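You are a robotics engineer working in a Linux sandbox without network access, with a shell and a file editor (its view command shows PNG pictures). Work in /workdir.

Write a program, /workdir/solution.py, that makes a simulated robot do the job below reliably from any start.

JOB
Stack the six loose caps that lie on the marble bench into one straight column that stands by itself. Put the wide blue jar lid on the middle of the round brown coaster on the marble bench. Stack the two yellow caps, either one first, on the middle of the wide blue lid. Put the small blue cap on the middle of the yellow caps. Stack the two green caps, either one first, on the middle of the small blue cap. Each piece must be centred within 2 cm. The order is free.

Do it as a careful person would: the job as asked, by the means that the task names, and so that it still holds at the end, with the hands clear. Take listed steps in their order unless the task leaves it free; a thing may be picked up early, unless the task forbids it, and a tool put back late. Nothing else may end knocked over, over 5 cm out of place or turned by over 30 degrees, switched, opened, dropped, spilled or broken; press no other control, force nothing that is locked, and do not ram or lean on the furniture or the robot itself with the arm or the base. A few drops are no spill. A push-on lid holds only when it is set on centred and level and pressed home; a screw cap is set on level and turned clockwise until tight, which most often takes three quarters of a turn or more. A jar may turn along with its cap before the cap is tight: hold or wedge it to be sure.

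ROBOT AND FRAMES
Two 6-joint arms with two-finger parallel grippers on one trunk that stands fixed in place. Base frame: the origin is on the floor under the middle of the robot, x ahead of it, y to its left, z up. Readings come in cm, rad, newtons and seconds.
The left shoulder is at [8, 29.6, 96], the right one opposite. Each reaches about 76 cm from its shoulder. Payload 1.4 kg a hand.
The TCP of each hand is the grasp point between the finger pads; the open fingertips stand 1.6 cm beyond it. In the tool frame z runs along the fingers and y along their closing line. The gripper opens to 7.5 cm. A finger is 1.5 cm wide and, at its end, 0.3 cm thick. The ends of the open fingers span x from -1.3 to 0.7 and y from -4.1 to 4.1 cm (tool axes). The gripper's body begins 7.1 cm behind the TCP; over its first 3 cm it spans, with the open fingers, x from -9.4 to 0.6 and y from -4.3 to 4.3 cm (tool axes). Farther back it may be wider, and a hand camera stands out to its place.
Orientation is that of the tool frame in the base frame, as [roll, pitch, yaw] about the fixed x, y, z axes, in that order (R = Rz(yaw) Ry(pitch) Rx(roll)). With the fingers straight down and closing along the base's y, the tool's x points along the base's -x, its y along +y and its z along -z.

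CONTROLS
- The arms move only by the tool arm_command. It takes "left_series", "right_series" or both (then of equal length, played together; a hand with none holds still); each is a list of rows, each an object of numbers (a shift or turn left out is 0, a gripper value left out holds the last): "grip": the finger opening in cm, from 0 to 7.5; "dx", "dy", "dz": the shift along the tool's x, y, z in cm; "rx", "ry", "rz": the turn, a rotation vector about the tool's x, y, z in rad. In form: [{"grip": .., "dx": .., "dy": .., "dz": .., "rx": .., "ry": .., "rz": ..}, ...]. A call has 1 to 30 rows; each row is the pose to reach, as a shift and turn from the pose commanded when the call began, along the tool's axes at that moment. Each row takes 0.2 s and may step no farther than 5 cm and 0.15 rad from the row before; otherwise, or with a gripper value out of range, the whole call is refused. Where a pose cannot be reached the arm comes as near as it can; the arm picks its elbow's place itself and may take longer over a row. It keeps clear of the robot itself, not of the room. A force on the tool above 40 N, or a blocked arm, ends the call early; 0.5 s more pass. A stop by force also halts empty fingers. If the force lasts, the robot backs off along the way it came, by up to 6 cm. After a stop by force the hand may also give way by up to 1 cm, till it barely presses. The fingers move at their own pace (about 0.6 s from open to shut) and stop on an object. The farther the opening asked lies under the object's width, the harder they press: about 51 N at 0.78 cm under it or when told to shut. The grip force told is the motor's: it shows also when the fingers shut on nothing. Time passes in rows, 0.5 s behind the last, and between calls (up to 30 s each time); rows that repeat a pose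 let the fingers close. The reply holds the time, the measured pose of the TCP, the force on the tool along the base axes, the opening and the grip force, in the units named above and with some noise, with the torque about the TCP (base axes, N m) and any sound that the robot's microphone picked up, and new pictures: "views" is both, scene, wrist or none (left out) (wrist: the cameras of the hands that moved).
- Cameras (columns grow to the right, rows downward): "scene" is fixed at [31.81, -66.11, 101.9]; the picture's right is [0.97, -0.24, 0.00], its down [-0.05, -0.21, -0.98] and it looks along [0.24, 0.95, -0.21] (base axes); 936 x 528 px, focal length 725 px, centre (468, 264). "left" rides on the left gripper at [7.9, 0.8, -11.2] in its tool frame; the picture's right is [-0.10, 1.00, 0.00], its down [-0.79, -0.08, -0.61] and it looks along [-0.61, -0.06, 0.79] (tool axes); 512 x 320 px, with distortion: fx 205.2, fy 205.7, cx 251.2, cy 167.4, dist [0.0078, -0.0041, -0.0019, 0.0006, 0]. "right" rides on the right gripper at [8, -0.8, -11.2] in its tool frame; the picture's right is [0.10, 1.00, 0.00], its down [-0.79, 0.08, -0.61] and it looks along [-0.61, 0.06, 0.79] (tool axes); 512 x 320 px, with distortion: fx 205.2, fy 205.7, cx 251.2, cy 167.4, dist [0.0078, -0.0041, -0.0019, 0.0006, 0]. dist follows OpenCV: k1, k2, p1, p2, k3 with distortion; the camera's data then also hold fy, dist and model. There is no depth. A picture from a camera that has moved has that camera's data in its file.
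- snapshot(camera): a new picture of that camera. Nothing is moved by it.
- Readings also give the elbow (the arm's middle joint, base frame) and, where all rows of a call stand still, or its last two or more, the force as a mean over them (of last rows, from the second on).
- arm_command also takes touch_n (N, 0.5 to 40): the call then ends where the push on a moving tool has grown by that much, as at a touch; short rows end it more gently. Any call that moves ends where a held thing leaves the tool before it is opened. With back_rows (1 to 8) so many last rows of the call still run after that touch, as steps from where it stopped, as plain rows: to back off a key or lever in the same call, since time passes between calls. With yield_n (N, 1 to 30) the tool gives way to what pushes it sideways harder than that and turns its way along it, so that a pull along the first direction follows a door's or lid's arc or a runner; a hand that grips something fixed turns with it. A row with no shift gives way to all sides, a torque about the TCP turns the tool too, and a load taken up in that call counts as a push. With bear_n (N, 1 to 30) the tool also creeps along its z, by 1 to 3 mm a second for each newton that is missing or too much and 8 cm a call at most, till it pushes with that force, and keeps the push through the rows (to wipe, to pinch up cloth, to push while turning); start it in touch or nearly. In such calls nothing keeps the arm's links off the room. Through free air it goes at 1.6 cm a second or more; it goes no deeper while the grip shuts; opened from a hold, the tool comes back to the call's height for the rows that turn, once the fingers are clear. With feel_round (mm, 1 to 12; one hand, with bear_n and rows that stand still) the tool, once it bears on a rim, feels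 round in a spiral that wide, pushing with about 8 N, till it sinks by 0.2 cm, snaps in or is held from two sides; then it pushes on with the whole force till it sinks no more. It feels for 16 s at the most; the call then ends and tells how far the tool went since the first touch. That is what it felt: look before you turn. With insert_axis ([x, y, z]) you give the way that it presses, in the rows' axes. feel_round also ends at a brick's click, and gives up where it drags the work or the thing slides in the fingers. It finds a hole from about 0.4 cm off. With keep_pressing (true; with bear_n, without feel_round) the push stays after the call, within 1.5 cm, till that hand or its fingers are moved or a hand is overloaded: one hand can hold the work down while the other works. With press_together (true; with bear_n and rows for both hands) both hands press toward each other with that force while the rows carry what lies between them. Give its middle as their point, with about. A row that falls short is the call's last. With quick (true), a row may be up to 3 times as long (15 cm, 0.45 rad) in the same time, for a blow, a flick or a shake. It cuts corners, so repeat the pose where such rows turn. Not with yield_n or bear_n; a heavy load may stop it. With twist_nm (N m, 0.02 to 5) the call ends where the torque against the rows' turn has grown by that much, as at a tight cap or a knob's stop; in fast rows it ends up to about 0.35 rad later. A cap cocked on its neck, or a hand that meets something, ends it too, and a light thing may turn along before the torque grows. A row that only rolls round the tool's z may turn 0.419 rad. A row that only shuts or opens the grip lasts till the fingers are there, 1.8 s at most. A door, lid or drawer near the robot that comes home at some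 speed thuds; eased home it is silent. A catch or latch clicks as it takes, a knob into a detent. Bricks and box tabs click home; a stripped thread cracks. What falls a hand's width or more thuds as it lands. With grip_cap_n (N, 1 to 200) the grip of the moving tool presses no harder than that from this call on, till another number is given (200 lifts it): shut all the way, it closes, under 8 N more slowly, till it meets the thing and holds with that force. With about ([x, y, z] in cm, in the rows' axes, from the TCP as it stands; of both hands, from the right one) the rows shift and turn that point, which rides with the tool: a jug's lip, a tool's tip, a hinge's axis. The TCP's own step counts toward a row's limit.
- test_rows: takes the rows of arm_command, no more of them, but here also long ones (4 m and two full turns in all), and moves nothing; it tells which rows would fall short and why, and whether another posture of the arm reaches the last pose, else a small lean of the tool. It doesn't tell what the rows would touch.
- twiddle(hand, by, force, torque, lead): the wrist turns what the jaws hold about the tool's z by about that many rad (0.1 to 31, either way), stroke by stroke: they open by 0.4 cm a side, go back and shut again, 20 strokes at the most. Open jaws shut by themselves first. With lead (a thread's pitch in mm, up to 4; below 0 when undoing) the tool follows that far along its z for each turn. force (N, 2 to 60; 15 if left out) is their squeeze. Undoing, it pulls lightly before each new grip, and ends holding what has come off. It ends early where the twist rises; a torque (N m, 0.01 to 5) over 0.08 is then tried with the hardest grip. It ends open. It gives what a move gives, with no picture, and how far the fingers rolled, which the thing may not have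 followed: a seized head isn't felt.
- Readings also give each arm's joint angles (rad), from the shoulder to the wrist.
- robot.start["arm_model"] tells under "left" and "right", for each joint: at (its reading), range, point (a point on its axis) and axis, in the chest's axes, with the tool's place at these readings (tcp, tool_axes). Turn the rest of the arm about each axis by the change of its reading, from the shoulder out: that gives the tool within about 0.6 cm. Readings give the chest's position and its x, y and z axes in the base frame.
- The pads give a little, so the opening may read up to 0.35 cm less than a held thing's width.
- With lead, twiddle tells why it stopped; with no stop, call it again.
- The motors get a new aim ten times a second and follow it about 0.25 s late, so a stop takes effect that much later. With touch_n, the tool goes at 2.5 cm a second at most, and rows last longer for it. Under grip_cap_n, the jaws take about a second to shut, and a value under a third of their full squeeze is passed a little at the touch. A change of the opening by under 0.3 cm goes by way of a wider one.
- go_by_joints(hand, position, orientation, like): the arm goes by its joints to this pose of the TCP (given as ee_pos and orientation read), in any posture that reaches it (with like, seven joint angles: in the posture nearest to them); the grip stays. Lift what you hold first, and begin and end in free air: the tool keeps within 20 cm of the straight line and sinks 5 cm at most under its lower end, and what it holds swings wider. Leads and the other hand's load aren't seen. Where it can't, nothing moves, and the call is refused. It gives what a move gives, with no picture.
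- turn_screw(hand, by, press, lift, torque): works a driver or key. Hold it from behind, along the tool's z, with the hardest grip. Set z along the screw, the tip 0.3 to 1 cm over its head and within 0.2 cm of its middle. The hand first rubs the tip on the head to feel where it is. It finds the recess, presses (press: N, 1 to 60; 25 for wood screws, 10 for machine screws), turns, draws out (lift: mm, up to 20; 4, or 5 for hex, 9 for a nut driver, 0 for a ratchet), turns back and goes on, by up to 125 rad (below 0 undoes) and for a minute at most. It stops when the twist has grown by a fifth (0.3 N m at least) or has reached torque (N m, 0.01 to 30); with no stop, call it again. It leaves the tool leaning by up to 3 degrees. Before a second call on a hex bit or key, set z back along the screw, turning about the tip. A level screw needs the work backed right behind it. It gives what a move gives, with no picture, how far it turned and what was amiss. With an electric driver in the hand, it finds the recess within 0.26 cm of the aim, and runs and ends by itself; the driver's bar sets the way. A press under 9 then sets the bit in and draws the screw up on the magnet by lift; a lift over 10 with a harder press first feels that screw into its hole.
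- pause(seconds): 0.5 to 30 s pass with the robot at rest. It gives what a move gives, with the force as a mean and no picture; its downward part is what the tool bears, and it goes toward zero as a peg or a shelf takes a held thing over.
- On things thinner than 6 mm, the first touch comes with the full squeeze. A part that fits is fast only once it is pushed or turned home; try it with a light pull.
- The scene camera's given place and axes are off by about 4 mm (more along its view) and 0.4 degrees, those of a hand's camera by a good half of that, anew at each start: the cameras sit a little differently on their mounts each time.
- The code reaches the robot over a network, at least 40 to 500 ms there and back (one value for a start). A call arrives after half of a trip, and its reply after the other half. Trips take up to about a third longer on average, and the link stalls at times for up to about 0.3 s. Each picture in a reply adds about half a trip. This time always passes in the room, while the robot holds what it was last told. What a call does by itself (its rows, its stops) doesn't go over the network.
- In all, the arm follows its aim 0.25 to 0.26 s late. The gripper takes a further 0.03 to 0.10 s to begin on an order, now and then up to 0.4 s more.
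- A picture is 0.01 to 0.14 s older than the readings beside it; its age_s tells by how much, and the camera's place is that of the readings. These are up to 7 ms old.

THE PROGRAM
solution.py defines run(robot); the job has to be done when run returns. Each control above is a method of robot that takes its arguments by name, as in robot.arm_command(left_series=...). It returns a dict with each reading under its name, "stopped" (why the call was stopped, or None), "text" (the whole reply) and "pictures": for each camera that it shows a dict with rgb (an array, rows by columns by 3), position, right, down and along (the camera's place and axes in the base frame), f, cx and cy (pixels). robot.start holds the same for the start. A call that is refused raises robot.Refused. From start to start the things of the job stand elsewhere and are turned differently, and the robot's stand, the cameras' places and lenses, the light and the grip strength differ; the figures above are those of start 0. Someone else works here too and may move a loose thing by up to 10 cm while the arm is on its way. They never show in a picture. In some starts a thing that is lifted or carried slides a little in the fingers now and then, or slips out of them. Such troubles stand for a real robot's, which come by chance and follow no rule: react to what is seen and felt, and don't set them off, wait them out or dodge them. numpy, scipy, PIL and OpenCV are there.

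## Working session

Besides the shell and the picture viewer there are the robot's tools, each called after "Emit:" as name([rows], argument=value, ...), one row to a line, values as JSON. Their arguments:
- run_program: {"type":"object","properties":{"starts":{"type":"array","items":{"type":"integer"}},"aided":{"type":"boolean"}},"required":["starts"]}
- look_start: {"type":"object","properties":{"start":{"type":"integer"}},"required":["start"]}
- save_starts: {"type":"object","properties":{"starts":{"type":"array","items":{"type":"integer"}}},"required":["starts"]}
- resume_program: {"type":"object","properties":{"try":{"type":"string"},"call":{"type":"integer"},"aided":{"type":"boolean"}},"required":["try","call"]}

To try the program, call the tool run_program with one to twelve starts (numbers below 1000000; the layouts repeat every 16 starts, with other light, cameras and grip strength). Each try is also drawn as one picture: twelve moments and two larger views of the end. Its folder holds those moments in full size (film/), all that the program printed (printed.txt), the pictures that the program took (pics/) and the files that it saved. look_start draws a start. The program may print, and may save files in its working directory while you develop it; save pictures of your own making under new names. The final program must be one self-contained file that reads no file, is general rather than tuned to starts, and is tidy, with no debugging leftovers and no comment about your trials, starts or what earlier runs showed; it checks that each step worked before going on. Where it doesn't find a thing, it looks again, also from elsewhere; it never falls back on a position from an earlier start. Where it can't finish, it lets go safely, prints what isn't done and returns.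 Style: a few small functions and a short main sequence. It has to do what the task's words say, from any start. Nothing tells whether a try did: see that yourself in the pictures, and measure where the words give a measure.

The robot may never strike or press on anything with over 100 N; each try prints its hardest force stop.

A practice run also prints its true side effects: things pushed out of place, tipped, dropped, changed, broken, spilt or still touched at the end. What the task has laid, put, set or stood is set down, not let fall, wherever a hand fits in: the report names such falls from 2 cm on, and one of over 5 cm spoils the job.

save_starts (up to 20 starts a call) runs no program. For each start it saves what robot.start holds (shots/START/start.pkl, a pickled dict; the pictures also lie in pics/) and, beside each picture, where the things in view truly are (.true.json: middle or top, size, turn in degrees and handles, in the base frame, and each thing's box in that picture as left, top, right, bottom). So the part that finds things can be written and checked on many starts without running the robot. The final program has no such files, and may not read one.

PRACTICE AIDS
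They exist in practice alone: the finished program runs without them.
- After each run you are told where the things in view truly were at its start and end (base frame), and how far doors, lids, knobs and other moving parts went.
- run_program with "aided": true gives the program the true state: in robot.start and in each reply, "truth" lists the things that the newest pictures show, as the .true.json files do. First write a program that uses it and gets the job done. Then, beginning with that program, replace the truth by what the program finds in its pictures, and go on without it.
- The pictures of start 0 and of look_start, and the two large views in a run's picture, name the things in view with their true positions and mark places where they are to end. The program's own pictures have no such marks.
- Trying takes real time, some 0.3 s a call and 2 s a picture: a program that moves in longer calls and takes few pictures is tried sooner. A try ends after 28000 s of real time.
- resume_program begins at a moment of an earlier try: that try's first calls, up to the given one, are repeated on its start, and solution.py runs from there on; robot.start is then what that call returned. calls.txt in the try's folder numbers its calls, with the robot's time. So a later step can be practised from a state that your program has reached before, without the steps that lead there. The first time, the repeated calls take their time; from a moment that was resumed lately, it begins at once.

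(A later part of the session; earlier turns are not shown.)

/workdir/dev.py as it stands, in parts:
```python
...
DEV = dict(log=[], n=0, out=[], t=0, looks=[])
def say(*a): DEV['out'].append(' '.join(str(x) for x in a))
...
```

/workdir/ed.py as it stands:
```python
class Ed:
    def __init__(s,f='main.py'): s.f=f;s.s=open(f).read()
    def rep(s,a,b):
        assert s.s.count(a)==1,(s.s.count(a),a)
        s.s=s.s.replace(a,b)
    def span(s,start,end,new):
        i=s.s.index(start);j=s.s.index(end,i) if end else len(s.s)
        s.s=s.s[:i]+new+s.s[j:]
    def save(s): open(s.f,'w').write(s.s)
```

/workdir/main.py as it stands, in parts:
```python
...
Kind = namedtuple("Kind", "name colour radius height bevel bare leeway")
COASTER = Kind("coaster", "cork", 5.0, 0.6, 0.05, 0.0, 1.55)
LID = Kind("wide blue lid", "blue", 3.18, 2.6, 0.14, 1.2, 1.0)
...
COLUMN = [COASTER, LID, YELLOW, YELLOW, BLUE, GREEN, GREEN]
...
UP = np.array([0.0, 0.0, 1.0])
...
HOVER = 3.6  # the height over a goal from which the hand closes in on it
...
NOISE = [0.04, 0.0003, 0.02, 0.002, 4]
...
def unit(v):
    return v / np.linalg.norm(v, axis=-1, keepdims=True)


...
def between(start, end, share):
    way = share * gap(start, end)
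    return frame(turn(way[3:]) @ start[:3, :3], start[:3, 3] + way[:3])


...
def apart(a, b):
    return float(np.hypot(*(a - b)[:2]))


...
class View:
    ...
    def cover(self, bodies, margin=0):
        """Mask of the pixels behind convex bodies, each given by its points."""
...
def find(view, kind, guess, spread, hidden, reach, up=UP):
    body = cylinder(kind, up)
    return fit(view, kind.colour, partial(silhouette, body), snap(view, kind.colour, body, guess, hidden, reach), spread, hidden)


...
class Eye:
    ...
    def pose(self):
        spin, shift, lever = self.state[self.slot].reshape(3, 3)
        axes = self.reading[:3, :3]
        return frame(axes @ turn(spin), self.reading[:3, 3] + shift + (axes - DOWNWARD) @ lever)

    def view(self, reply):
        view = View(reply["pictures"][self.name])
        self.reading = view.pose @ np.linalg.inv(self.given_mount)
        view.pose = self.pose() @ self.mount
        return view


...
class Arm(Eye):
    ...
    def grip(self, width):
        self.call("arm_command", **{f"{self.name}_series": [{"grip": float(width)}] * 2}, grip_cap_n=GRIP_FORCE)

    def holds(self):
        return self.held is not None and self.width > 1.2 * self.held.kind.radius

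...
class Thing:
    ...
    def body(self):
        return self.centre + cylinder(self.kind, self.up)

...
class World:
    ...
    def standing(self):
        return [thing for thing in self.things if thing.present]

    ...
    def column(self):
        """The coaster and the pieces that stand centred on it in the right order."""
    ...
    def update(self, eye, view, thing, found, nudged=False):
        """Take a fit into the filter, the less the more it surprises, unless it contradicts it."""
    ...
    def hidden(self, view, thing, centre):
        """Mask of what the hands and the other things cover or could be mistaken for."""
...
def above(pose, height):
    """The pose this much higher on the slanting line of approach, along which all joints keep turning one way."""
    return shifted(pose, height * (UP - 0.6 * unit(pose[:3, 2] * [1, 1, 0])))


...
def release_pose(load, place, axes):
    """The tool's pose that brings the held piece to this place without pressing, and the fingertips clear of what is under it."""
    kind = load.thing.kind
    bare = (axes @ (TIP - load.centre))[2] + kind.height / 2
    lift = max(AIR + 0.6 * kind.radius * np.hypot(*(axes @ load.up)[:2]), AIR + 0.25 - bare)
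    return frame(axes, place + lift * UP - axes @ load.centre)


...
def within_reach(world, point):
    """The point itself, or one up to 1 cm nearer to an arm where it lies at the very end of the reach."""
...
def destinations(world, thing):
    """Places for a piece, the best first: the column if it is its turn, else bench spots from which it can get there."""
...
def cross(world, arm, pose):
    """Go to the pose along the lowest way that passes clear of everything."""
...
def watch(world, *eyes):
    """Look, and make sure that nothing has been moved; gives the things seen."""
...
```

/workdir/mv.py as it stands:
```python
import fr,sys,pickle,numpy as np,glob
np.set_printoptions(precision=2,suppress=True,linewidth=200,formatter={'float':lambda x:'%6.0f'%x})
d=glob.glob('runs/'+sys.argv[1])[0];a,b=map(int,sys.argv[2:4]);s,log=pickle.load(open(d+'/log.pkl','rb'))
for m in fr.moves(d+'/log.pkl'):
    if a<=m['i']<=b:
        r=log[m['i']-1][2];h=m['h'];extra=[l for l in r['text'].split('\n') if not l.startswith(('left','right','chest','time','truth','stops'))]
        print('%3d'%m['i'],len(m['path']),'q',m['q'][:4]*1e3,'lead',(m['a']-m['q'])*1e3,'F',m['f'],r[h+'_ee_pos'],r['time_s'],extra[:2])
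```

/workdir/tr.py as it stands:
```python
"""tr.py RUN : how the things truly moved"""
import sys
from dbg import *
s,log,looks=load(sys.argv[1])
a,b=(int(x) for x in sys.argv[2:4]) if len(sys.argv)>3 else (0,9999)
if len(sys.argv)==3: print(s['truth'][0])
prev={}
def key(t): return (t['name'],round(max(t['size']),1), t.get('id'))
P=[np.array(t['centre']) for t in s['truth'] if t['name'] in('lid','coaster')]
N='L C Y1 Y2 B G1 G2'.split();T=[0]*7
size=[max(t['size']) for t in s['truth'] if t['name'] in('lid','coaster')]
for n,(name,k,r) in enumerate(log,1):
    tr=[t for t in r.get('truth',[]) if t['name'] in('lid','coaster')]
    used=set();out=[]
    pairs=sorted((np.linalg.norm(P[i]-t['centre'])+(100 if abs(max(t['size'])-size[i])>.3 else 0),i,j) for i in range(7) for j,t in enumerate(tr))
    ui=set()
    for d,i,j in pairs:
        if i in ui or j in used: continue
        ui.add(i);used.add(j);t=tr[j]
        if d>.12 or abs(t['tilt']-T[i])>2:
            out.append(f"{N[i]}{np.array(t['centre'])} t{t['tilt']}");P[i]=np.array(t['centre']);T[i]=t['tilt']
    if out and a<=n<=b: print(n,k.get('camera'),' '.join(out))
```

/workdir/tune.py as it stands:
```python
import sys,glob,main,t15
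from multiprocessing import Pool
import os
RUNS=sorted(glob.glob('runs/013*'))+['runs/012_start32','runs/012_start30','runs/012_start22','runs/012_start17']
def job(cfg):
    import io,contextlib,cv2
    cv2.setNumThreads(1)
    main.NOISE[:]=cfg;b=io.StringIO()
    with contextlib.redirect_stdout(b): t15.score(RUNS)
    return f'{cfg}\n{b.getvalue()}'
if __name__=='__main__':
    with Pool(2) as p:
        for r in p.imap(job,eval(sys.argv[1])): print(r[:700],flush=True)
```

View /workdir/v/a.png

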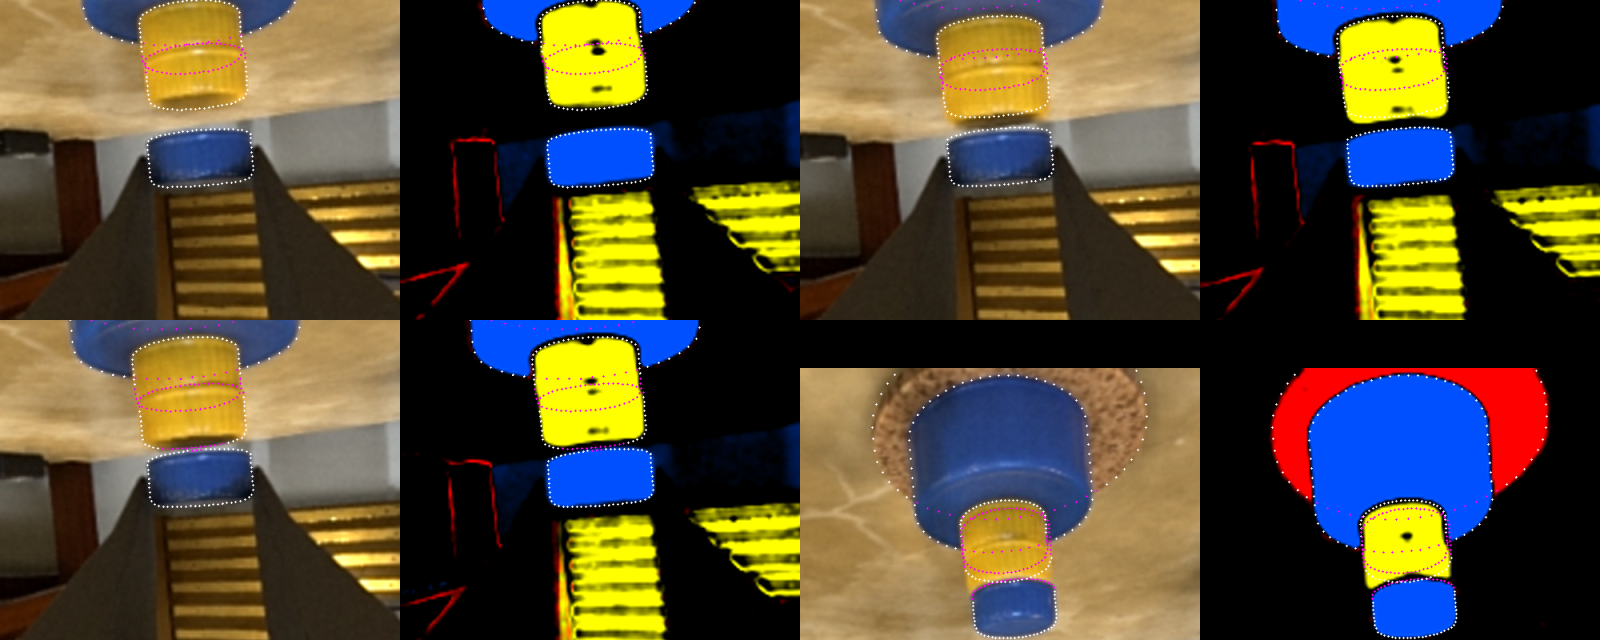

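```bash
cd /workdir && python - <<'EOF'
from ed import Ed
e=Ed()
e.span('''        cov, loose = self.cov.copy()''','''        total, surprise =''','''        cov = self.cov.copy()
        if nudged:  # a held thing may have slid down, another may have been pushed across the line of sight
            sight = unit(found.centre - view.pose[:3, 3])[:2]
            ways = np.outer(thing.axis, thing.axis) if thing.holder else np.pad(np.eye(2) - np.outer(sight, sight), (0, 1))
            cov[np.ix_(thing.slot, thing.slot)] += 0.25 * ways
            cov[eye.slot[3:6], eye.slot[3:6]] += 0.01
''')
e.span('''        hidden, reach = self.hidden(view, thing, thing.centre)''','''        area, around =''','''        hidden = self.hidden(view, thing, thing.centre)
        for nudged in (False, True):
            reach = int(min(3 * doubt + 0.5 * view.focal[0] / expected[2] if nudged else max(3 * doubt - NOISE[5], 0), 40))
            found = find(view, thing.kind, thing.centre, 1 + expected[2] / 40, hidden, reach, thing.up)
            if found.visible < 0.3 and not nudged:
                return None
            if found.visible > 0.3 and found.agreeing > (0.8 if nudged else 0.5) and self.update(eye, view, thing, found, nudged):
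                thing.present = not thing.holder
                return True
''')
e.rep('''        for thing in sorted(self.things, key=lambda t: (bool(t.holder)''','''        view.hands = np.maximum(view.hands, view.cover([t.body() - NOISE[6] * UP for t in self.things if t.holder]))
        for thing in sorted(self.things, key=lambda t: (bool(t.holder)''')
e.rep('0.002, 4]','0.002, 4, 3, 0.6]')
e.save()
EOF
export OMP_NUM_THREADS=1 OPENBLAS_NUM_THREADS=1; time python tune.py "[[.04,.0003,.02,.002,4,3,0],[.04,.0003,.02,.002,4,3,.6],[.04,.0003,.02,.002,4,0,.6],[.05,.0001,.015,.002,4,3,.6]]"
```

```text
[0.04, 0.0003, 0.02, 0.002, 4, 3, 0]
load mean [ 0.3 -0.  -0.4] rms [0.9 0.5 0.7] max [2.3 1.7 2. ] 
  column mean [ 0.  -0.   0.3] rms [0.5 0.5 0.6] max [1.5 1.7 1.3] | lid-coaster mean [-0.2  0.2 -0.1] rms [0.5 0.5 0.1] max [1.5 1.6 0.3] 
  {'wrist': [535, 1, 9], 'scene': [93, 0, 0]} 12 ['18:26l:XX-XXXX', '19:90l:XXXvX.X', '19:92l:XXXvX.X', '19:99l:XXXvX.X', '19:106l:XXXvX.X', '19:113l:XXXvX.X', '19:120l:XXXvX.X', '19:125l:XXXvX.X', '19:127l:XXXvX.X', '19:139l:XXXvX.X']

[0.04, 0.0003, 0.02, 0.002, 4, 3, 0.6]
load mean [ 0.3 -0.  -0.4] rms [0.9 0.6 0.7] max [2.3 1.8 2.1] 
  column mean [ 0.  -0.   0.3] rms [0.5 0.5 0.7] max [1.4 1.7 1.3] | lid-coaster mean [-0.2  0.2 -0.1] rms [0.5 0.5 0.1] max [1.5 1.6 0.3] 
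  {'wrist': [535, 1, 9], 'scene': [93, 0, 0]} 12 ['18:26l:XX-XXXX', '19:90l:XXXvX.X', '19:92l:XXXvX.X', '19:99l:XXXvX.X', '19:106l:XXXvX.X', '19:113l:XXXvX.X', '19:120l:XXXvX.X', '19:125l:XXXvX.X', '19:127l:XXXvX.X', '19:139l:XXXvX.X']

[0.04, 0.0003, 0.02, 0.002, 4, 0, 0.6]
load mean [ 0.3 -0.1 -0.4] rms [0.9 0.6 0.7] max [2.3 1.8 2. ] 
  column mean [ 0.  -0.   0.3] rms [0.5 0.5 0.7] max [1.4 1.7 1.3] | lid-coaster mean [-0.2  0.2 -0.1] rms [0.5 0.5 0.1] max [1.6 1.6 0.3] 
  {'wrist': [535, 1, 9], 'scene': [93, 0, 0]} 12 ['18:26l:XX-XXXX', '19:90l:XXXvX.X', '19:92l:XXXvX.X', '19:99l:XXXvX.X', '19:106l:XXXvX.X', '19:113l:XXXvX.X', '19:120l:XXXvX.X', '19:127l:XXXvX.X', '19:139l:XXXvX.X', '19:141l:XXXvX.X']

[0.05, 0.0001, 0.015, 0.002, 4, 3, 0.6]
load mean [ 0.3 -0.1 -0.4] rms [0.9 0.6 0.7] max [2.3 1.7 1.8] 
  column mean [ 0.  -0.   0.3] rms [0.5 0.5 0.6] max [1.4 1.6 1.3] | lid-coaster mean [-0.2  0.2 -0.1] rms [0.5 0.5 0.1] max [1.7 1.5 0.3] 
  {'wrist': [535, 1, 9], 'scene': [93, 0, 0]} 11 ['18:26l:XX-XXXX', '19:92l:XXXvX.X', '19:99l:XXXvX.X', '19:106l:XXXvX.X', '19:113l:XXXvX.X', '19:120l:XXXvX.X', '19:125l:XXXvX.X', '19:127l:XXXvX.X', '19:139l:XXXvX.X', '19:141l:XXXvX.X']

real	2m13.353s
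user	4m21.163s
sys	0m1.633s
```

```bash
cd /workdir && python - <<'EOF'
from ed import Ed
e=Ed()
e.rep('''NOISE = [0.04, 0.0003, 0.02, 0.002, 4, 3, 0.6]


''','')
e.rep('(NOISE[0] + NOISE[1] * measured[2]) ** 2','0.05 ** 2')
e.rep('NOISE[2] + NOISE[3] * far','0.015 + 0.002 * far')
e.rep('NOISE[4]','4')
e.rep('NOISE[5]','3')
e.rep('''        view.hands = np.maximum(view.hands, view.cover([t.body() - NOISE[6] * UP for t in self.things if t.holder]))
''','')
e.rep('''1.3, 0.21, 0.33, 0.55)''','''1.3, 0.21, 0.33, 0.45)''')
e.span('''    centres = [thing.centre for thing in column[1:]]''','''    return np.r_[axis''','''    centres = [thing.centre for thing in column[2:] or column[1:]]
    axis = np.mean(centres, 0) if centres else within_reach(world, column[0].centre)
''')
e.rep('''            watch(world, arm)
        miss''','''            watch(world, arm, *[world.scene] * (arm.holds() and height < 1))
        miss''')
e.save()
EOF
grep -n -A22 "^MISHAP" runs/013_start48/trace.txt | cut -c1-200 | sed -n 1,60p; python tr.py 013_start48 262 282 | tail -12
```

```text
239:MISHAP 272 the small blue cap is not where it was
240-RECOVER 272
241-    grip#273 5.4 -> 5.42
242-  look#276 left .LYY.!. [66.42  9.28 88.75]   
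243-  look#277 scene CLYYB!G    
244-  look#279 scene CLYYB!G    
245-  look#280 left CL..B!G [46.57 10.54 91.73]   found B[65.86  8.33 73.92]
246-  look#284 scene CLYYB!G    
247-  look#285 right .LYYB!G [47.81 -2.48 92.13]   
248-  look#289 scene CLYYB!G    
249-  look#290 left CLYY.!G [45.98 20.   85.95]   
250-  look#294 scene CLYYB!G    
251-  look#295 right CLYYB!G [43.42  3.2  85.86]   
252-  look#299 scene CLYYB!G    
253-  look#300 left CLYY.!G [46.89  0.81 86.14]   
254-  look#304 scene CLYYB!G    
255-  look#305 right CLYY.!G [ 46.58 -12.31  85.91]   
256-MAP 4 C[73.02  6.74 72.29] L[72.47  6.98 73.89] Y[72.37  6.95 77.17] Y[72.25  7.02 75.91] B[65.83  8.38 73.91] G[64.73  8.18 72.67]
257-PICK #305 t=331.2 small blue cap [65.83  8.38 73.91] left tilt 55 swing -0
258-    grip#309 5.5 -> 5.42
259-  look#310 scene CLYYB!G    
260-  look#311 left CLYY.!G [62.88  9.53 78.71]   
261:MISHAP 311 the small blue cap is not seen in front of the fingers
262-RECOVER 311
263-    grip#312 5.4 -> 5.42
264-  look#315 left CLYY.!G [61.22 10.15 80.83]   
265-  look#316 scene CLYYB!G    
266-  look#318 scene CLYYB!G    
267-  look#319 left CL..B!G [46.86 10.39 92.18]   
268-  look#323 scene CLYYB!G    
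269-  look#324 right .L.YB!G [47.62 -2.49 91.93]   
270-  look#328 scene CLYYB!G    
271-  look#329 left CLYY.!G [46.22 19.88 85.9 ]   
272-  look#333 scene CLYYB!G    
273-  look#334 right CLYYB!G [43.23  3.21 85.81]   
274-  look#338 scene CLYYB!G    
275-  look#339 left CLYY.!G [46.8   1.03 86.03]   
276-  look#343 scene CLYYB!G    
277-  look#344 right CLYY.!G [ 46.45 -12.24  86.02]   
278-MAP 4 C[73.01  6.76 72.3 ] L[72.46  6.99 73.89] Y[72.36  6.97 77.16] Y[72.25  7.02 75.91] B[65.84  8.39 73.91] G[64.73  8.2  72.66]
279-PICK #344 t=400.8 small blue cap [65.84  8.39 73.91] left tilt 55 swing 0
280-    grip#348 5.5 -> 5.42
281-  look#349 scene CLYYB!G    
282-  look#350 left CLYY.!G [62.81  9.41 78.75]   
283:MISHAP 350 the small blue cap is not seen in front of the fingers
284-RECOVER 350
285-    grip#351 5.4 -> 5.42
286-  look#354 left CLYY.!G [61.36  9.98 81.11]   
287-  look#355 scene CLYYB!G    
288-  look#357 scene CLYYB!G    
289-  look#358 left CL..B!G [46.94 10.21 92.07]   
290-  look#362 scene CLYYB!G    
291-  look#363 right .LYYB!G [47.71 -2.49 91.89]   
292-  look#367 scene CLYYB!G    
293-  look#368 left .LYY.!G [45.89 19.91 85.79]   
294-  look#372 scene CLYYB!G    
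295-  look#373 right CLYYB!G [43.32  3.24 85.92]   
296-  look#377 scene CLYYB!G    
297-  look#378 left CLYY.!G [46.97  0.93 85.97]   
298-  look#382 scene CLYYB!G    
262 None G1[70.9  7.7 83.2] t6
264 None G1[71.2  7.7 82. ] t5
266 None G1[71.8  7.4 81.2] t5
268 None Y2[72.6  6.9 77.1] t0 B[66.1  8.3 73.7] t180 G2[65.   8.1 72.5] t180 G1[54.2  4.8 73.4] t90
269 None G1[25.2 -0.4  5.4] t74
270 None G1[27.2  7.7  0.5] t180
```

```bash
cd /workdir && cat main.py dev.py > solution.py && python -c "import solution" && python t15.py runs/013_start48 | cut -c1-200
```

```text
load mean [ 0.3 -0.2 -0.2] rms [0.6 0.5 0.5] max [1.  1.  1.1] 
  column mean [0.2 0.1 0.3] rms [0.6 0.4 0.7] max [1.2 0.9 1.2] | lid-coaster mean [-0.5  0.  -0. ] rms [0.5 0.2 0. ] max [0.8 0.9 0.1] 
  {'wrist': [48, 0, 0], 'scene': [9, 0, 0]} 0 []
```

Emit:
run_program(starts=[48,64,80,46,60,35,38,33,55,47], aided=true)

```text
start 48: the program ran to its end; ended at 283 s after 295 calls; force stops 0; side effects: none; picture: runs/014_start48/film.png
truly, at the start (base frame, cm): lid middle [53.0, 20.0, 73.3], turned -90.0 degrees; coaster middle [73.2, 6.7, 72.3], turned 91.0 degrees; lid middle [65.0, 20.0, 72.6], turned -90.0 degrees; lid middle [50.0, 9.0, 72.6], turned -90.0 degrees; lid middle [65.0, -10.0, 72.6], turned -90.0 degrees; lid middle [50.0, -2.0, 72.5], turned -90.0 degrees; lid middle [55.0, -10.0, 72.5], turned -90.0 degrees
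truly, at the end (base frame, cm): lid middle [72.1, 7.0, 73.9], turned -98.0 degrees; coaster middle [73.2, 6.7, 72.3], turned 91.0 degrees; lid middle [72.0, 6.9, 75.8], turned -100.0 degrees; lid middle [72.0, 6.9, 77.1], turned -83.0 degrees; lid middle [72.0, 6.9, 78.4], turned -72.0 degrees; lid middle [72.0, 7.1, 80.7], turned -72.0 degrees; lid middle [72.1, 7.0, 79.6], turned -69.0 degrees
truly, parts that move: top chest drawer slides from 0 (shut) to 343 (open) mm: 0 at the start, 0 to 0 on the way, 0 at the end; middle chest drawer slides from 0 (shut) to 343 (open) mm: 0 at the start, 0 to 0 on the way, 0 at the end; left low cupboard door turns from 0 (shut) to 108 (open) degrees: 0 at the start, 0 to 0 on the way, 0 at the end
The six caps stand in one column on the coaster.

start 64: the program ran to its end; ended at 277 s after 235 calls; force stops 0; side effects: none; picture: runs/014_start64/film.png
truly, at the start (base frame, cm): lid middle [53.0, 20.0, 73.3], turned -90.0 degrees; coaster middle [73.2, 6.7, 72.3], turned 91.0 degrees; lid middle [65.0, 20.0, 72.6], turned -90.0 degrees; lid middle [50.0, 9.0, 72.6], turned -90.0 degrees; lid middle [65.0, -10.0, 72.6], turned -90.0 degrees; lid middle [50.0, -2.0, 72.5], turned -90.0 degrees; lid middle [55.0, -10.0, 72.5], turned -90.0 degrees
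truly, at the end (base frame, cm): lid middle [73.2, 6.7, 73.9], turned -97.0 degrees; coaster middle [73.2, 6.7, 72.3], turned 91.0 degrees; lid middle [73.3, 6.6, 75.8], turned -98.0 degrees; lid middle [73.3, 6.6, 77.1], turned -83.0 degrees; lid middle [73.3, 6.6, 78.4], turned -71.0 degrees; lid middle [73.3, 6.8, 80.7], turned -72.0 degrees; lid middle [73.2, 6.8, 79.6], turned -70.0 degrees
truly, parts that move: top chest drawer slides from 0 (shut) to 343 (open) mm: 0 at the start, 0 to 0 on the way, 0 at the end; middle chest drawer slides from 0 (shut) to 343 (open) mm: 0 at the start, 0 to 0 on the way, 0 at the end; left low cupboard door turns from 0 (shut) to 108 (open) degrees: 0 at the start, 0 to 0 on the way, 0 at the end
The six caps stand in one column on the coaster.

start 80: the program ran to its end; ended at 257 s after 234 calls; force stops 0; side effects: none; picture: runs/014_start80/film.png
truly, at the start (base frame, cm): lid middle [53.0, 20.0, 73.3], turned -90.0 degrees; coaster middle [73.2, 6.7, 72.3], turned 91.0 degrees; lid middle [65.0, 20.0, 72.6], turned -90.0 degrees; lid middle [50.0, 9.0, 72.6], turned -90.0 degrees; lid middle [65.0, -10.0, 72.6], turned -90.0 degrees; lid middle [50.0, -2.0, 72.5], turned -90.0 degrees; lid middle [55.0, -10.0, 72.5], turned -90.0 degrees
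truly, at the end (base frame, cm): lid middle [72.6, 6.8, 73.9], turned -97.0 degrees; coaster middle [73.2, 6.7, 72.3], turned 91.0 degrees; lid middle [72.4, 6.7, 75.8], turned -100.0 degrees; lid middle [72.4, 6.8, 77.1], turned -83.0 degrees; lid middle [72.5, 6.8, 78.4], turned -72.0 degrees; lid middle [72.4, 6.8, 80.7], turned -73.0 degrees; lid middle [72.4, 6.8, 79.6], turned -70.0 degrees
truly, parts that move: top chest drawer slides from 0 (shut) to 343 (open) mm: 0 at the start, 0 to 0 on the way, 0 at the end; middle chest drawer slides from 0 (shut) to 343 (open) mm: 0 at the start, 0 to 0 on the way, 0 at the end; left low cupboard door turns from 0 (shut) to 108 (open) degrees: 0 at the start, 0 to 0 on the way, 0 at the end
The six caps stand in one column on the coaster.

start 46: the program ran to its end; ended at 281 s after 271 calls; force stops 0; side effects: none; picture: runs/014_start46/film.png
truly, at the start (base frame, cm): lid middle [53.0, 10.0, 73.3], turned -90.0 degrees; coaster middle [72.2, -8.4, 72.3], turned 18.0 degrees; lid middle [65.0, 10.0, 72.6], turned -90.0 degrees; lid middle [50.0, -1.0, 72.6], turned -90.0 degrees; lid middle [65.0, -20.0, 72.6], turned -90.0 degrees; lid middle [50.0, -12.0, 72.5], turned -90.0 degrees; lid middle [55.0, -20.0, 72.5], turned -90.0 degrees
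truly, at the end (base frame, cm): lid middle [72.2, -8.4, 73.9], turned -112.0 degrees; coaster middle [72.2, -8.4, 72.3], turned 18.0 degrees; lid middle [72.3, -8.5, 75.8], turned -110.0 degrees; lid middle [72.3, -8.5, 77.1], turned -105.0 degrees; lid middle [72.3, -8.3, 78.4], turned -81.0 degrees; lid middle [72.3, -8.4, 80.7], turned -94.0 degrees; lid middle [72.2, -8.4, 79.6], turned -83.0 degrees
truly, parts that move: top chest drawer slides from 0 (shut) to 343 (open) mm: 0 at the start, 0 to 0 on the way, 0 at the end
The six caps stand in one column on the coaster.

start 60: the program ran to its end; ended at 173 s after 200 calls; force stops 0; side effects: none; picture: runs/014_start60/film.png
truly, at the start (base frame, cm): lid middle [48.0, 20.0, 73.3], turned -90.0 degrees; coaster middle [70.4, 4.7, 72.3], turned -34.0 degrees; lid middle [60.0, 20.0, 72.6], turned -90.0 degrees; lid middle [45.0, 9.0, 72.6], turned -90.0 degrees; lid middle [60.0, -10.0, 72.6], turned -90.0 degrees; lid middle [45.0, -2.0, 72.5], turned -90.0 degrees; lid middle [50.0, -10.0, 72.5], turned -90.0 degrees
truly, at the end (base frame, cm): lid middle [70.5, 4.6, 73.9], turned -98.0 degrees; coaster middle [70.4, 4.7, 72.3], turned -34.0 degrees; lid middle [70.6, 4.5, 75.8], turned -101.0 degrees; lid middle [70.6, 4.5, 77.1], turned -83.0 degrees; lid middle [70.5, 4.5, 78.4], turned -74.0 degrees; lid middle [70.5, 4.7, 80.7], turned -71.0 degrees; lid middle [70.6, 4.5, 79.6], turned -69.0 degrees
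truly, parts that move: top chest drawer slides from 0 (shut) to 343 (open) mm: 0 at the start, 0 to 0 on the way, 0 at the end; middle chest drawer slides from 0 (shut) to 343 (open) mm: 0 at the start, 0 to 0 on the way, 0 at the end; left low cupboard door turns from 0 (shut) to 108 (open) degrees: 0 at the start, 0 to 0 on the way, 0 at the end
The six caps stand in one column on the coaster.

start 35: the program ran to its end; ended at 228 s after 211 calls; force stops 0; side effects: none; picture: runs/014_start35/film.png
truly, at the start (base frame, cm): lid middle [48.0, 15.0, 73.3], turned -90.0 degrees; coaster middle [60.4, -2.9, 72.3], turned -153.0 degrees; lid middle [60.0, 15.0, 72.6], turned -90.0 degrees; lid middle [45.0, 4.0, 72.6], turned -90.0 degrees; lid middle [60.0, -15.0, 72.6], turned -90.0 degrees; lid middle [45.0, -7.0, 72.5], turned -90.0 degrees; lid middle [50.0, -15.0, 72.5], turned -90.0 degrees
truly, at the end (base frame, cm): lid middle [60.5, -2.8, 73.9], turned -110.0 degrees; coaster middle [60.4, -2.9, 72.3], turned -153.0 degrees; lid middle [60.6, -2.8, 77.1], turned -105.0 degrees; lid middle [60.7, -2.7, 75.8], turned -105.0 degrees; lid middle [60.8, -2.8, 78.4], turned -78.0 degrees; lid middle [60.5, -2.8, 79.6], turned -95.0 degrees; lid middle [60.5, -2.8, 80.7], turned -82.0 degrees
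truly, parts that move: top chest drawer slides from 0 (shut) to 343 (open) mm: 0 at the start, 0 to 0 on the way, 0 at the end
The six caps stand in one column on the coaster.

start 38: the program ran to its end; ended at 237 s after 241 calls; force stops 0; side effects: none; picture: runs/014_start38/film.png
truly, at the start (base frame, cm): lid middle [48.0, 15.0, 73.3], turned -90.0 degrees; coaster middle [69.1, -3.6, 72.3], turned -166.0 degrees; lid middle [60.0, 15.0, 72.6], turned -90.0 degrees; lid middle [45.0, 4.0, 72.6], turned -90.0 degrees; lid middle [60.0, -15.0, 72.6], turned -90.0 degrees; lid middle [45.0, -7.0, 72.5], turned -90.0 degrees; lid middle [50.0, -15.0, 72.5], turned -90.0 degrees
truly, at the end (base frame, cm): lid middle [69.2, -3.7, 73.9], turned -112.0 degrees; coaster middle [69.1, -3.6, 72.3], turned -166.0 degrees; lid middle [69.3, -3.8, 75.8], turned -123.0 degrees; lid middle [69.2, -3.9, 77.1], turned -109.0 degrees; lid middle [69.3, -3.9, 78.4], turned -82.0 degrees; lid middle [69.3, -3.9, 80.7], turned -98.0 degrees; lid middle [69.3, -3.8, 79.6], turned -85.0 degrees
truly, parts that move: top chest drawer slides from 0 (shut) to 343 (open) mm: 0 at the start, 0 to 0 on the way, 0 at the end
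The six caps stand in one column on the coaster.

start 33: the program ran to its end; ended at 227 s after 244 calls; force stops 0; side effects: none; picture: runs/014_start33/film.png
truly, at the start (base frame, cm): lid middle [53.0, 20.0, 73.3], turned -90.0 degrees; coaster middle [69.7, 7.5, 72.3], turned 129.0 degrees; lid middle [65.0, 20.0, 72.6], turned -90.0 degrees; lid middle [50.0, 9.0, 72.6], turned -90.0 degrees; lid middle [65.0, -10.0, 72.6], turned -90.0 degrees; lid middle [50.0, -2.0, 72.5], turned -90.0 degrees; lid middle [55.0, -10.0, 72.5], turned -90.0 degrees
truly, at the end (base frame, cm): lid middle [69.8, 7.6, 73.9], turned -97.0 degrees; coaster middle [69.7, 7.5, 72.3], turned 129.0 degrees; lid middle [70.0, 7.5, 75.8], turned -100.0 degrees; lid middle [69.9, 7.6, 77.1], turned -84.0 degrees; lid middle [70.0, 7.5, 78.4], turned -72.0 degrees; lid middle [70.1, 7.7, 79.6], turned -71.0 degrees; lid middle [69.9, 7.6, 80.7], turned -68.0 degrees
truly, parts that move: top chest drawer slides from 0 (shut) to 343 (open) mm: 0 at the start, 0 to 0 on the way, 0 at the end; middle chest drawer slides from 0 (shut) to 343 (open) mm: 0 at the start, 0 to 0 on the way, 0 at the end; left low cupboard door turns from 0 (shut) to 108 (open) degrees: 0 at the start, 0 to 0 on the way, 0 at the end
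The six caps stand in one column on the coaster.

start 55: the program ran to its end; ended at 184 s after 198 calls; force stops 0; side effects: none; picture: runs/014_start55/film.png
truly, at the start (base frame, cm): lid middle [48.0, 10.0, 73.3], turned -90.0 degrees; coaster middle [68.9, -5.7, 72.3], turned -114.0 degrees; lid middle [60.0, 10.0, 72.6], turned -90.0 degrees; lid middle [45.0, -1.0, 72.6], turned -90.0 degrees; lid middle [60.0, -20.0, 72.6], turned -90.0 degrees; lid middle [45.0, -12.0, 72.5], turned -90.0 degrees; lid middle [50.0, -20.0, 72.5], turned -90.0 degrees
truly, at the end (base frame, cm): lid middle [69.6, -5.1, 73.9], turned -112.0 degrees; coaster middle [68.9, -5.7, 72.3], turned -114.0 degrees; lid middle [69.7, -5.1, 75.8], turned -116.0 degrees; lid middle [69.8, -5.2, 77.1], turned -106.0 degrees; lid middle [70.0, -5.0, 78.4], turned -78.0 degrees; lid middle [70.1, -5.1, 80.7], turned -93.0 degrees; lid middle [69.9, -5.0, 79.6], turned -81.0 degrees
truly, parts that move: top chest drawer slides from 0 (shut) to 343 (open) mm: 0 at the start, 0 to 0 on the way, 0 at the end; left low cupboard door turns from 0 (shut) to 108 (open) degrees: 0 at the start, 0 to 0 on the way, 0 at the end
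The six caps stand in one column on the coaster.

start 47: the program ran to its end; ended at 233 s after 222 calls; force stops 0; side effects: none; picture: runs/014_start47/film.png
truly, at the start (base frame, cm): lid middle [43.0, 15.0, 73.3], turned -90.0 degrees; coaster middle [53.8, -2.0, 72.3], turned 103.0 degrees; lid middle [55.0, 15.0, 72.6], turned -90.0 degrees; lid middle [40.0, 4.0, 72.6], turned -90.0 degrees; lid middle [55.0, -15.0, 72.6], turned -90.0 degrees; lid middle [40.0, -7.0, 72.5], turned -90.0 degrees; lid middle [45.0, -15.0, 72.5], turned -90.0 degrees
truly, at the end (base frame, cm): lid middle [53.8, -2.1, 73.9], turned -102.0 degrees; coaster middle [53.8, -2.0, 72.3], turned 103.0 degrees; lid middle [53.9, -2.3, 77.1], turned -107.0 degrees; lid middle [53.7, -2.2, 75.8], turned -105.0 degrees; lid middle [53.9, -2.4, 78.4], turned -77.0 degrees; lid middle [53.9, -2.3, 79.6], turned -96.0 degrees; lid middle [53.9, -2.3, 80.7], turned -80.0 degrees
truly, parts that move: top chest drawer slides from 0 (shut) to 343 (open) mm: 0 at the start, 0 to 0 on the way, 0 at the end; middle chest drawer slides from 0 (shut) to 343 (open) mm: 0 at the start, 0 to 0 on the way, 0 at the end
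The six caps stand in one column on the coaster.
```

```bash
cd /workdir && grep -c MISHAP runs/014*/trace.txt | tr '\n' ' '; for r in runs/014*; do echo $r $(awk '/^PICK|^SET/{if(k)printf "%s%d ",k,n; k=substr($1,1,1);n=0} /mv#/{n++} END{printf "%s%d",k,n}' $r/trace.txt); done; awk '/^PICK/{c++} c==1' runs/014_start55/trace.txt | cut -c1-170; python tr.py 014_start55 30 55 | tail -14
```

```text
runs/014_start33/trace.txt:0 runs/014_start35/trace.txt:0 runs/014_start38/trace.txt:0 runs/014_start46/trace.txt:0 runs/014_start47/trace.txt:0 runs/014_start48/trace.txt:0 runs/014_start55/trace.txt:0 runs/014_start60/trace.txt:0 runs/014_start64/trace.txt:0 runs/014_start80/trace.txt:0 runs/014_start33 P7 S3 P3 S3 P3 S3 P3 S3 P3 S3 P3 S3 P3 S3
runs/014_start35 P3 S3 P3 S7 P3 S3 P3 S3 P3 S3 P3 S3
runs/014_start38 P3 S3 P3 S7 P3 S3 P3 S3 P3 S3 P3 S3 P3 S3
runs/014_start46 P3 S3 P3 S3 P3 S3 P7 S3 P3 S3 P3 S3 P3 S3 P3 S3
runs/014_start47 P3 S3 P3 S7 P3 S3 P3 S3 P3 S3 P7 S3
runs/014_start48 P3 S3 P3 S3 P3 S3 P3 S3 P3 S3 P3 S3 P3 S3 P3 S3 P3 S3
runs/014_start55 P3 S3 P3 S3 P3 S3 P3 S3 P3 S3 P3 S3
runs/014_start60 P3 S3 P3 S3 P3 S3 P3 S3 P3 S3 P3 S3
runs/014_start64 P3 S3 P3 S3 P3 S3 P3 S3 P3 S3 P3 S3 P3 S3
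runs/014_start80 P3 S3 P3 S3 P3 S3 P3 S3 P3 S3 P3 S3 P3 S3
PICK #14 t=24.0 wide blue lid [47.94 10.15 73.3 ] right tilt 52 swing 0
    grip#16 7.5 -> 7.5
  look#17 scene CLYYBGG    
  look#18 right .LY.... [45.53  7.64 78.02]   
    mv#19 miss [ 1. -0. -0.] q3 1.76
  look#20 right .LY.... [46.27  8.68 76.72]   
    mv#21 miss [ 0. -0.  2.] q3 1.71
  look#22 right .LY.... [46.75  9.22 75.4 ]   
    mv#23 miss [0. 1. 0.] q3 1.68
  look#24 right .LY.... [47.08  9.53 74.63]   
    grip#25 0.0 -> 6.43
  look#27 right .^Y.... [47.26  9.57 76.77] load [0.77 0.01 1.42] pitch 52 est-true [-0.18  0.02 -0.01] tilt 0 
  look#28 scene C^Y.BGG  load [0.77 0.02 1.44] pitch 52 est-true [-0.2   0.07 -0.04] tilt 0 
SET #28 [68.74 -5.51 73.89] tilt 52 swing 0
  look#30 scene C^YYBGG  load [0.75 0.02 1.41] pitch 52 est-true [-0.12  0.26 -0.05] tilt 1 
  look#31 right C^..... [66.19 -6.78 79.61] load [0.7  0.   1.45] pitch 52 est-true [-0.14  0.19 -0.03] tilt 1 
    mv#32 miss [-1. -0. -1.] q3 1.14
  look#33 right C^..... [67.   -6.22 77.83] load [0.71 0.   1.44] pitch 52 est-true [-0.24  0.35 -0.01] tilt 1 
    mv#34 miss [-1. -0. -1.] q3 1.07
  look#35 right C^..... [67.67 -5.92 76.61] load [0.71 0.   1.44] pitch 52 est-true [-0.17  0.25 -0.03] tilt 1 
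  look#36 scene C^YY.GG  load [0.69 0.   1.46] pitch 52 est-true [-0.12  0.26 -0.04] tilt 1 
    mv#37 miss [-0.  1. -1.] q3 1.02
  look#38 right C^..... [68.09 -5.75 75.73] load [0.69 0.   1.46] pitch 52 est-true [-0.13  0.23 -0.  ] tilt 1 
  look#39 scene C^YY.GG  load [0.68 0.   1.47] pitch 52 est-true [-0.11  0.23 -0.  ] tilt 1 
    grip#40 7.5 -> 7.5
  look#43 scene CLYY.GG    
  look#44 right CLY.... [64.9  -6.97 80.15]   
MAP 2 C[68.8  -5.47 72.29] L[69.51 -4.94 73.89] Y[59.87 10.17 72.66] Y[44.95 -0.9  72.65] B[ 60.   -19.77  72.65] G[ 44.98 -11.88  72.55] G[ 50.03 -19.86  72.55]
32 None L[67.9 -6.3 76.4] t1
34 None L[68.5 -5.9 75.2] t1
37 None L[68.9 -5.7 74.3] t1
40 None L[69.6 -5.1 73.9] t0
55 None Y1[60.1  9.9 72.7] t0
```

```bash
cd /workdir && python t20.py '01[234]*' > o1.txt; grep "wide" o1.txt | sort -k11 -n | awk '{print}' | sort -t'd' -k2 | awk '$11>0.15' ; echo; awk '$3!="wide" {for(i=1;i<=NF;i++) if($i=="moved"){m=$(i+1);break}; if(m>0.18) print}' o1.txt; wc -l o1.txt; python mv.py 014_start55 36 43
```

```text
013_start27   37 wide b gap  0.00 off 0.10 -> 0.00 moved 0.10 under moved 0.00 q3 1.04 handdz 0.04
013_start31   39 wide b gap  0.10 off 0.10 -> 0.10 moved 0.00 under moved 0.00 q3 0.95 handdz -0.02
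013_start29   39 wide b gap  0.20 off 0.10 -> 0.00 moved 0.10 under moved 0.00 q3 1.07 handdz -0.03
013_start26   37 wide b gap  0.20 off 0.10 -> 0.10 moved 0.00 under moved 0.00 q3 0.95 handdz 0.00
013_start19   37 wide b gap  0.20 off 0.10 -> 0.32 moved 0.36 under moved 0.00 q3 1.00 handdz -0.02
012_start25   35 wide b gap  0.20 off 0.14 -> 0.42 moved 0.28 under moved 0.00 q3 0.93 handdz 0.00
012_start22   35 wide b gap  0.20 off 0.22 -> 0.10 moved 0.14 under moved 0.00 q3 0.84 handdz 0.19
013_start44   46 wide b gap  0.20 off 0.30 -> 0.20 moved 0.10 under moved 0.00 q3 0.86 handdz 0.00
014_start46   71 wide b gap  0.30 off 0.00 -> 0.00 moved 0.00 under moved 0.00 q3 1.05 handdz -0.04
014_start47   42 wide b gap  0.30 off 0.10 -> 0.10 moved 0.00 under moved 0.00 q3 0.96 handdz 0.06
013_start21   38 wide b gap  0.30 off 0.10 -> 0.10 moved 0.00 under moved 0.00 q3 0.97 handdz 0.00
012_start20   38 wide b gap  0.30 off 0.10 -> 0.10 moved 0.00 under moved 0.00 q3 1.14 handdz 0.00
012_start17   37 wide b gap  0.30 off 0.10 -> 0.10 moved 0.14 under moved 0.00 q3 0.88 handdz 0.03
014_start33   49 wide b gap  0.30 off 0.10 -> 0.14 moved 0.10 under moved 0.00 q3 0.87 handdz 0.09
014_start38   40 wide b gap  0.30 off 0.10 -> 0.14 moved 0.10 under moved 0.00 q3 0.98 handdz -0.07
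014_start35   40 wide b gap  0.30 off 0.10 -> 0.14 moved 0.10 under moved 0.00 q3 1.12 handdz 0.00
012_start24   37 wide b gap  0.30 off 0.22 -> 0.42 moved 0.22 under moved 0.00 q3 0.88 handdz -0.00
013_start18   39 wide b gap  0.30 off 0.28 -> 0.36 moved 0.10 under moved 0.00 q3 0.88 handdz 0.08
014_start55   40 wide b gap  0.40 off 0.00 -> 0.92 moved 0.92 under moved 0.00 q3 1.02 handdz 0.01
014_start64   42 wide b gap  0.40 off 0.10 -> 0.00 moved 0.10 under moved 0.00 q3 0.88 handdz -0.03
014_start60   42 wide b gap  0.40 off 0.10 -> 0.14 moved 0.10 under moved 0.00 q3 0.82 handdz -0.04
012_start30   35 wide b gap  0.40 off 0.10 -> 0.22 moved 0.14 under moved 0.00 q3 0.96 handdz 0.09
013_start39   38 wide b gap  0.40 off 0.10 -> 0.40 moved 0.30 under moved 0.00 q3 0.99 handdz 0.04
012_start32   37 wide b gap  0.40 off 1.02 -> 0.91 moved 0.32 under moved 0.00 q3 0.89 handdz -0.05
012_start28   37 wide b gap  0.50 off 0.00 -> 0.22 moved 0.22 under moved 0.00 q3 0.69 handdz 0.00
013_start48   93 wide b gap  0.50 off 0.54 -> 0.54 moved 0.00 under moved 0.00 q3 0.94 handdz 0.00
014_start80   42 wide b gap  0.60 off 0.61 -> 0.61 moved 0.00 under moved 0.00 q3 0.96 handdz 0.18
014_start48  102 wide b gap  0.60 off 0.71 -> 1.14 moved 0.45 under moved 0.00 q3 0.94 handdz 0.01

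014_start55  191 green  gap  0.40 off 0.20 -> 0.22 moved 0.22 under moved 0.00 q3 0.98 handdz 0.03
012_start30  199 green  gap  0.50 off 0.20 -> 0.00 moved 0.20 under moved 0.00 q3 0.84 handdz -0.02
013_start48  268 green  gap  0.50 off 0.20 -> 37.80 moved 44.60 under moved 6.86 q3 0.94 handdz 0.25
169 o1.txt
 37 2 q [   389   1230   1019    -68] lead [     6     18    -14      7     12      4] F [-9.2, -3.9, 2.2] [68.13, -5.28, 76.75] 43.2 []
 40 2 q [   391   1230   1018    -66] lead [     4     18    -13      5      9      3] F [-7.8, -4.2, 2.2] [68.15, -5.27, 76.79] 44.8 []
 41 3 q [   391   1134   1134    -73] lead [     3    -18     13    -17      3      3] F [8.7, 3.2, -1.9] [66.84, -5.74, 78.47] 46.0 []
 42 2 q [   393    997   1286    -80] lead [     1    -13      1     -5      3      3] F [8.8, 2.7, -1.4] [64.94, -6.47, 81.18] 47.0 []
```

```bash
cd /workdir && sed -i 's/0.05, 0.0, 1.55)/0.05, 0.0, 1.4)/' main.py && cat > faults.py <<'EOF'

# ---- own fault injection (development only) ----
P_MOVE, P_SLIP = 0.4, 0.0
def _rng(w):
    if 'rng' not in DEV: DEV['rng'] = np.random.default_rng(int(w.robot.start['pictures']['scene']['rgb'].sum()) % 100000); DEV['faults'] = 0
    return DEV['rng']
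def _stale(w, t):
    r = _rng(w)
    for _ in range(30):
        a = r.uniform(0, 6.3); d = r.choice([1.0, 2.0, 4.0, 7.0, 10.0]) * np.array([np.cos(a), np.sin(a), 0]); c = t.centre + d
        if all(apart(c, o.centre) > o.kind.radius + t.kind.radius + 0.5 for o in w.standing() if o is not t) and 38 < c[0] < 72 and abs(c[1]) < 24:
            w.state[t.slot] = c; say('FAULT stale', t.kind.name, d); DEV['faults'] += 1; return
_fetch, _deliver, _set_down = fetch, deliver, set_down
def fetch(w):
    r = _rng(w); col = w.column()
    if col and DEV['faults'] < 4 and r.random() < P_MOVE:
        due = sorted((t for t in w.standing() if t.kind is COLUMN[len(col)] and t not in col), key=lambda t: apart(t.centre, col[0].centre))
        if due and due[0].top < 75: _stale(w, due[0])
    _fetch(w)
def deliver(w, arm, places):
    if len(w.column()) == 1 and not DEV.get('coaster') and _rng(w).random() < P_MOVE * 1.5:
        DEV['coaster'] = 1; _stale(w, w.things[0]); places = destinations(w, arm.held)
    _deliver(w, arm, places)
def set_down(w, arm, axes, place):
    r = _rng(w)
    if DEV.get('slips', 0) < 1 and r.random() < P_SLIP:
        DEV['slips'] = DEV.get('slips', 0) + 1; share = r.choice([0, 0.3, 0.6]); end = above(release_pose(arm.load, place(), axes), HOVER)
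        if share: p = between(arm.pose(), end, share); cross(w, arm, p)
        say('FAULT slip', arm.held.kind.name, arm.held.centre)
        arm.robot.arm_command(**{arm.name + '_series': [{'grip': min(7.5, arm.width + 0.8)}] * 4}); arm.grip(0)
    _set_down(w, arm, axes, place)
EOF
cat main.py dev.py faults.py > solution.py && python -c "import solution"
```

```text
(no output)
```

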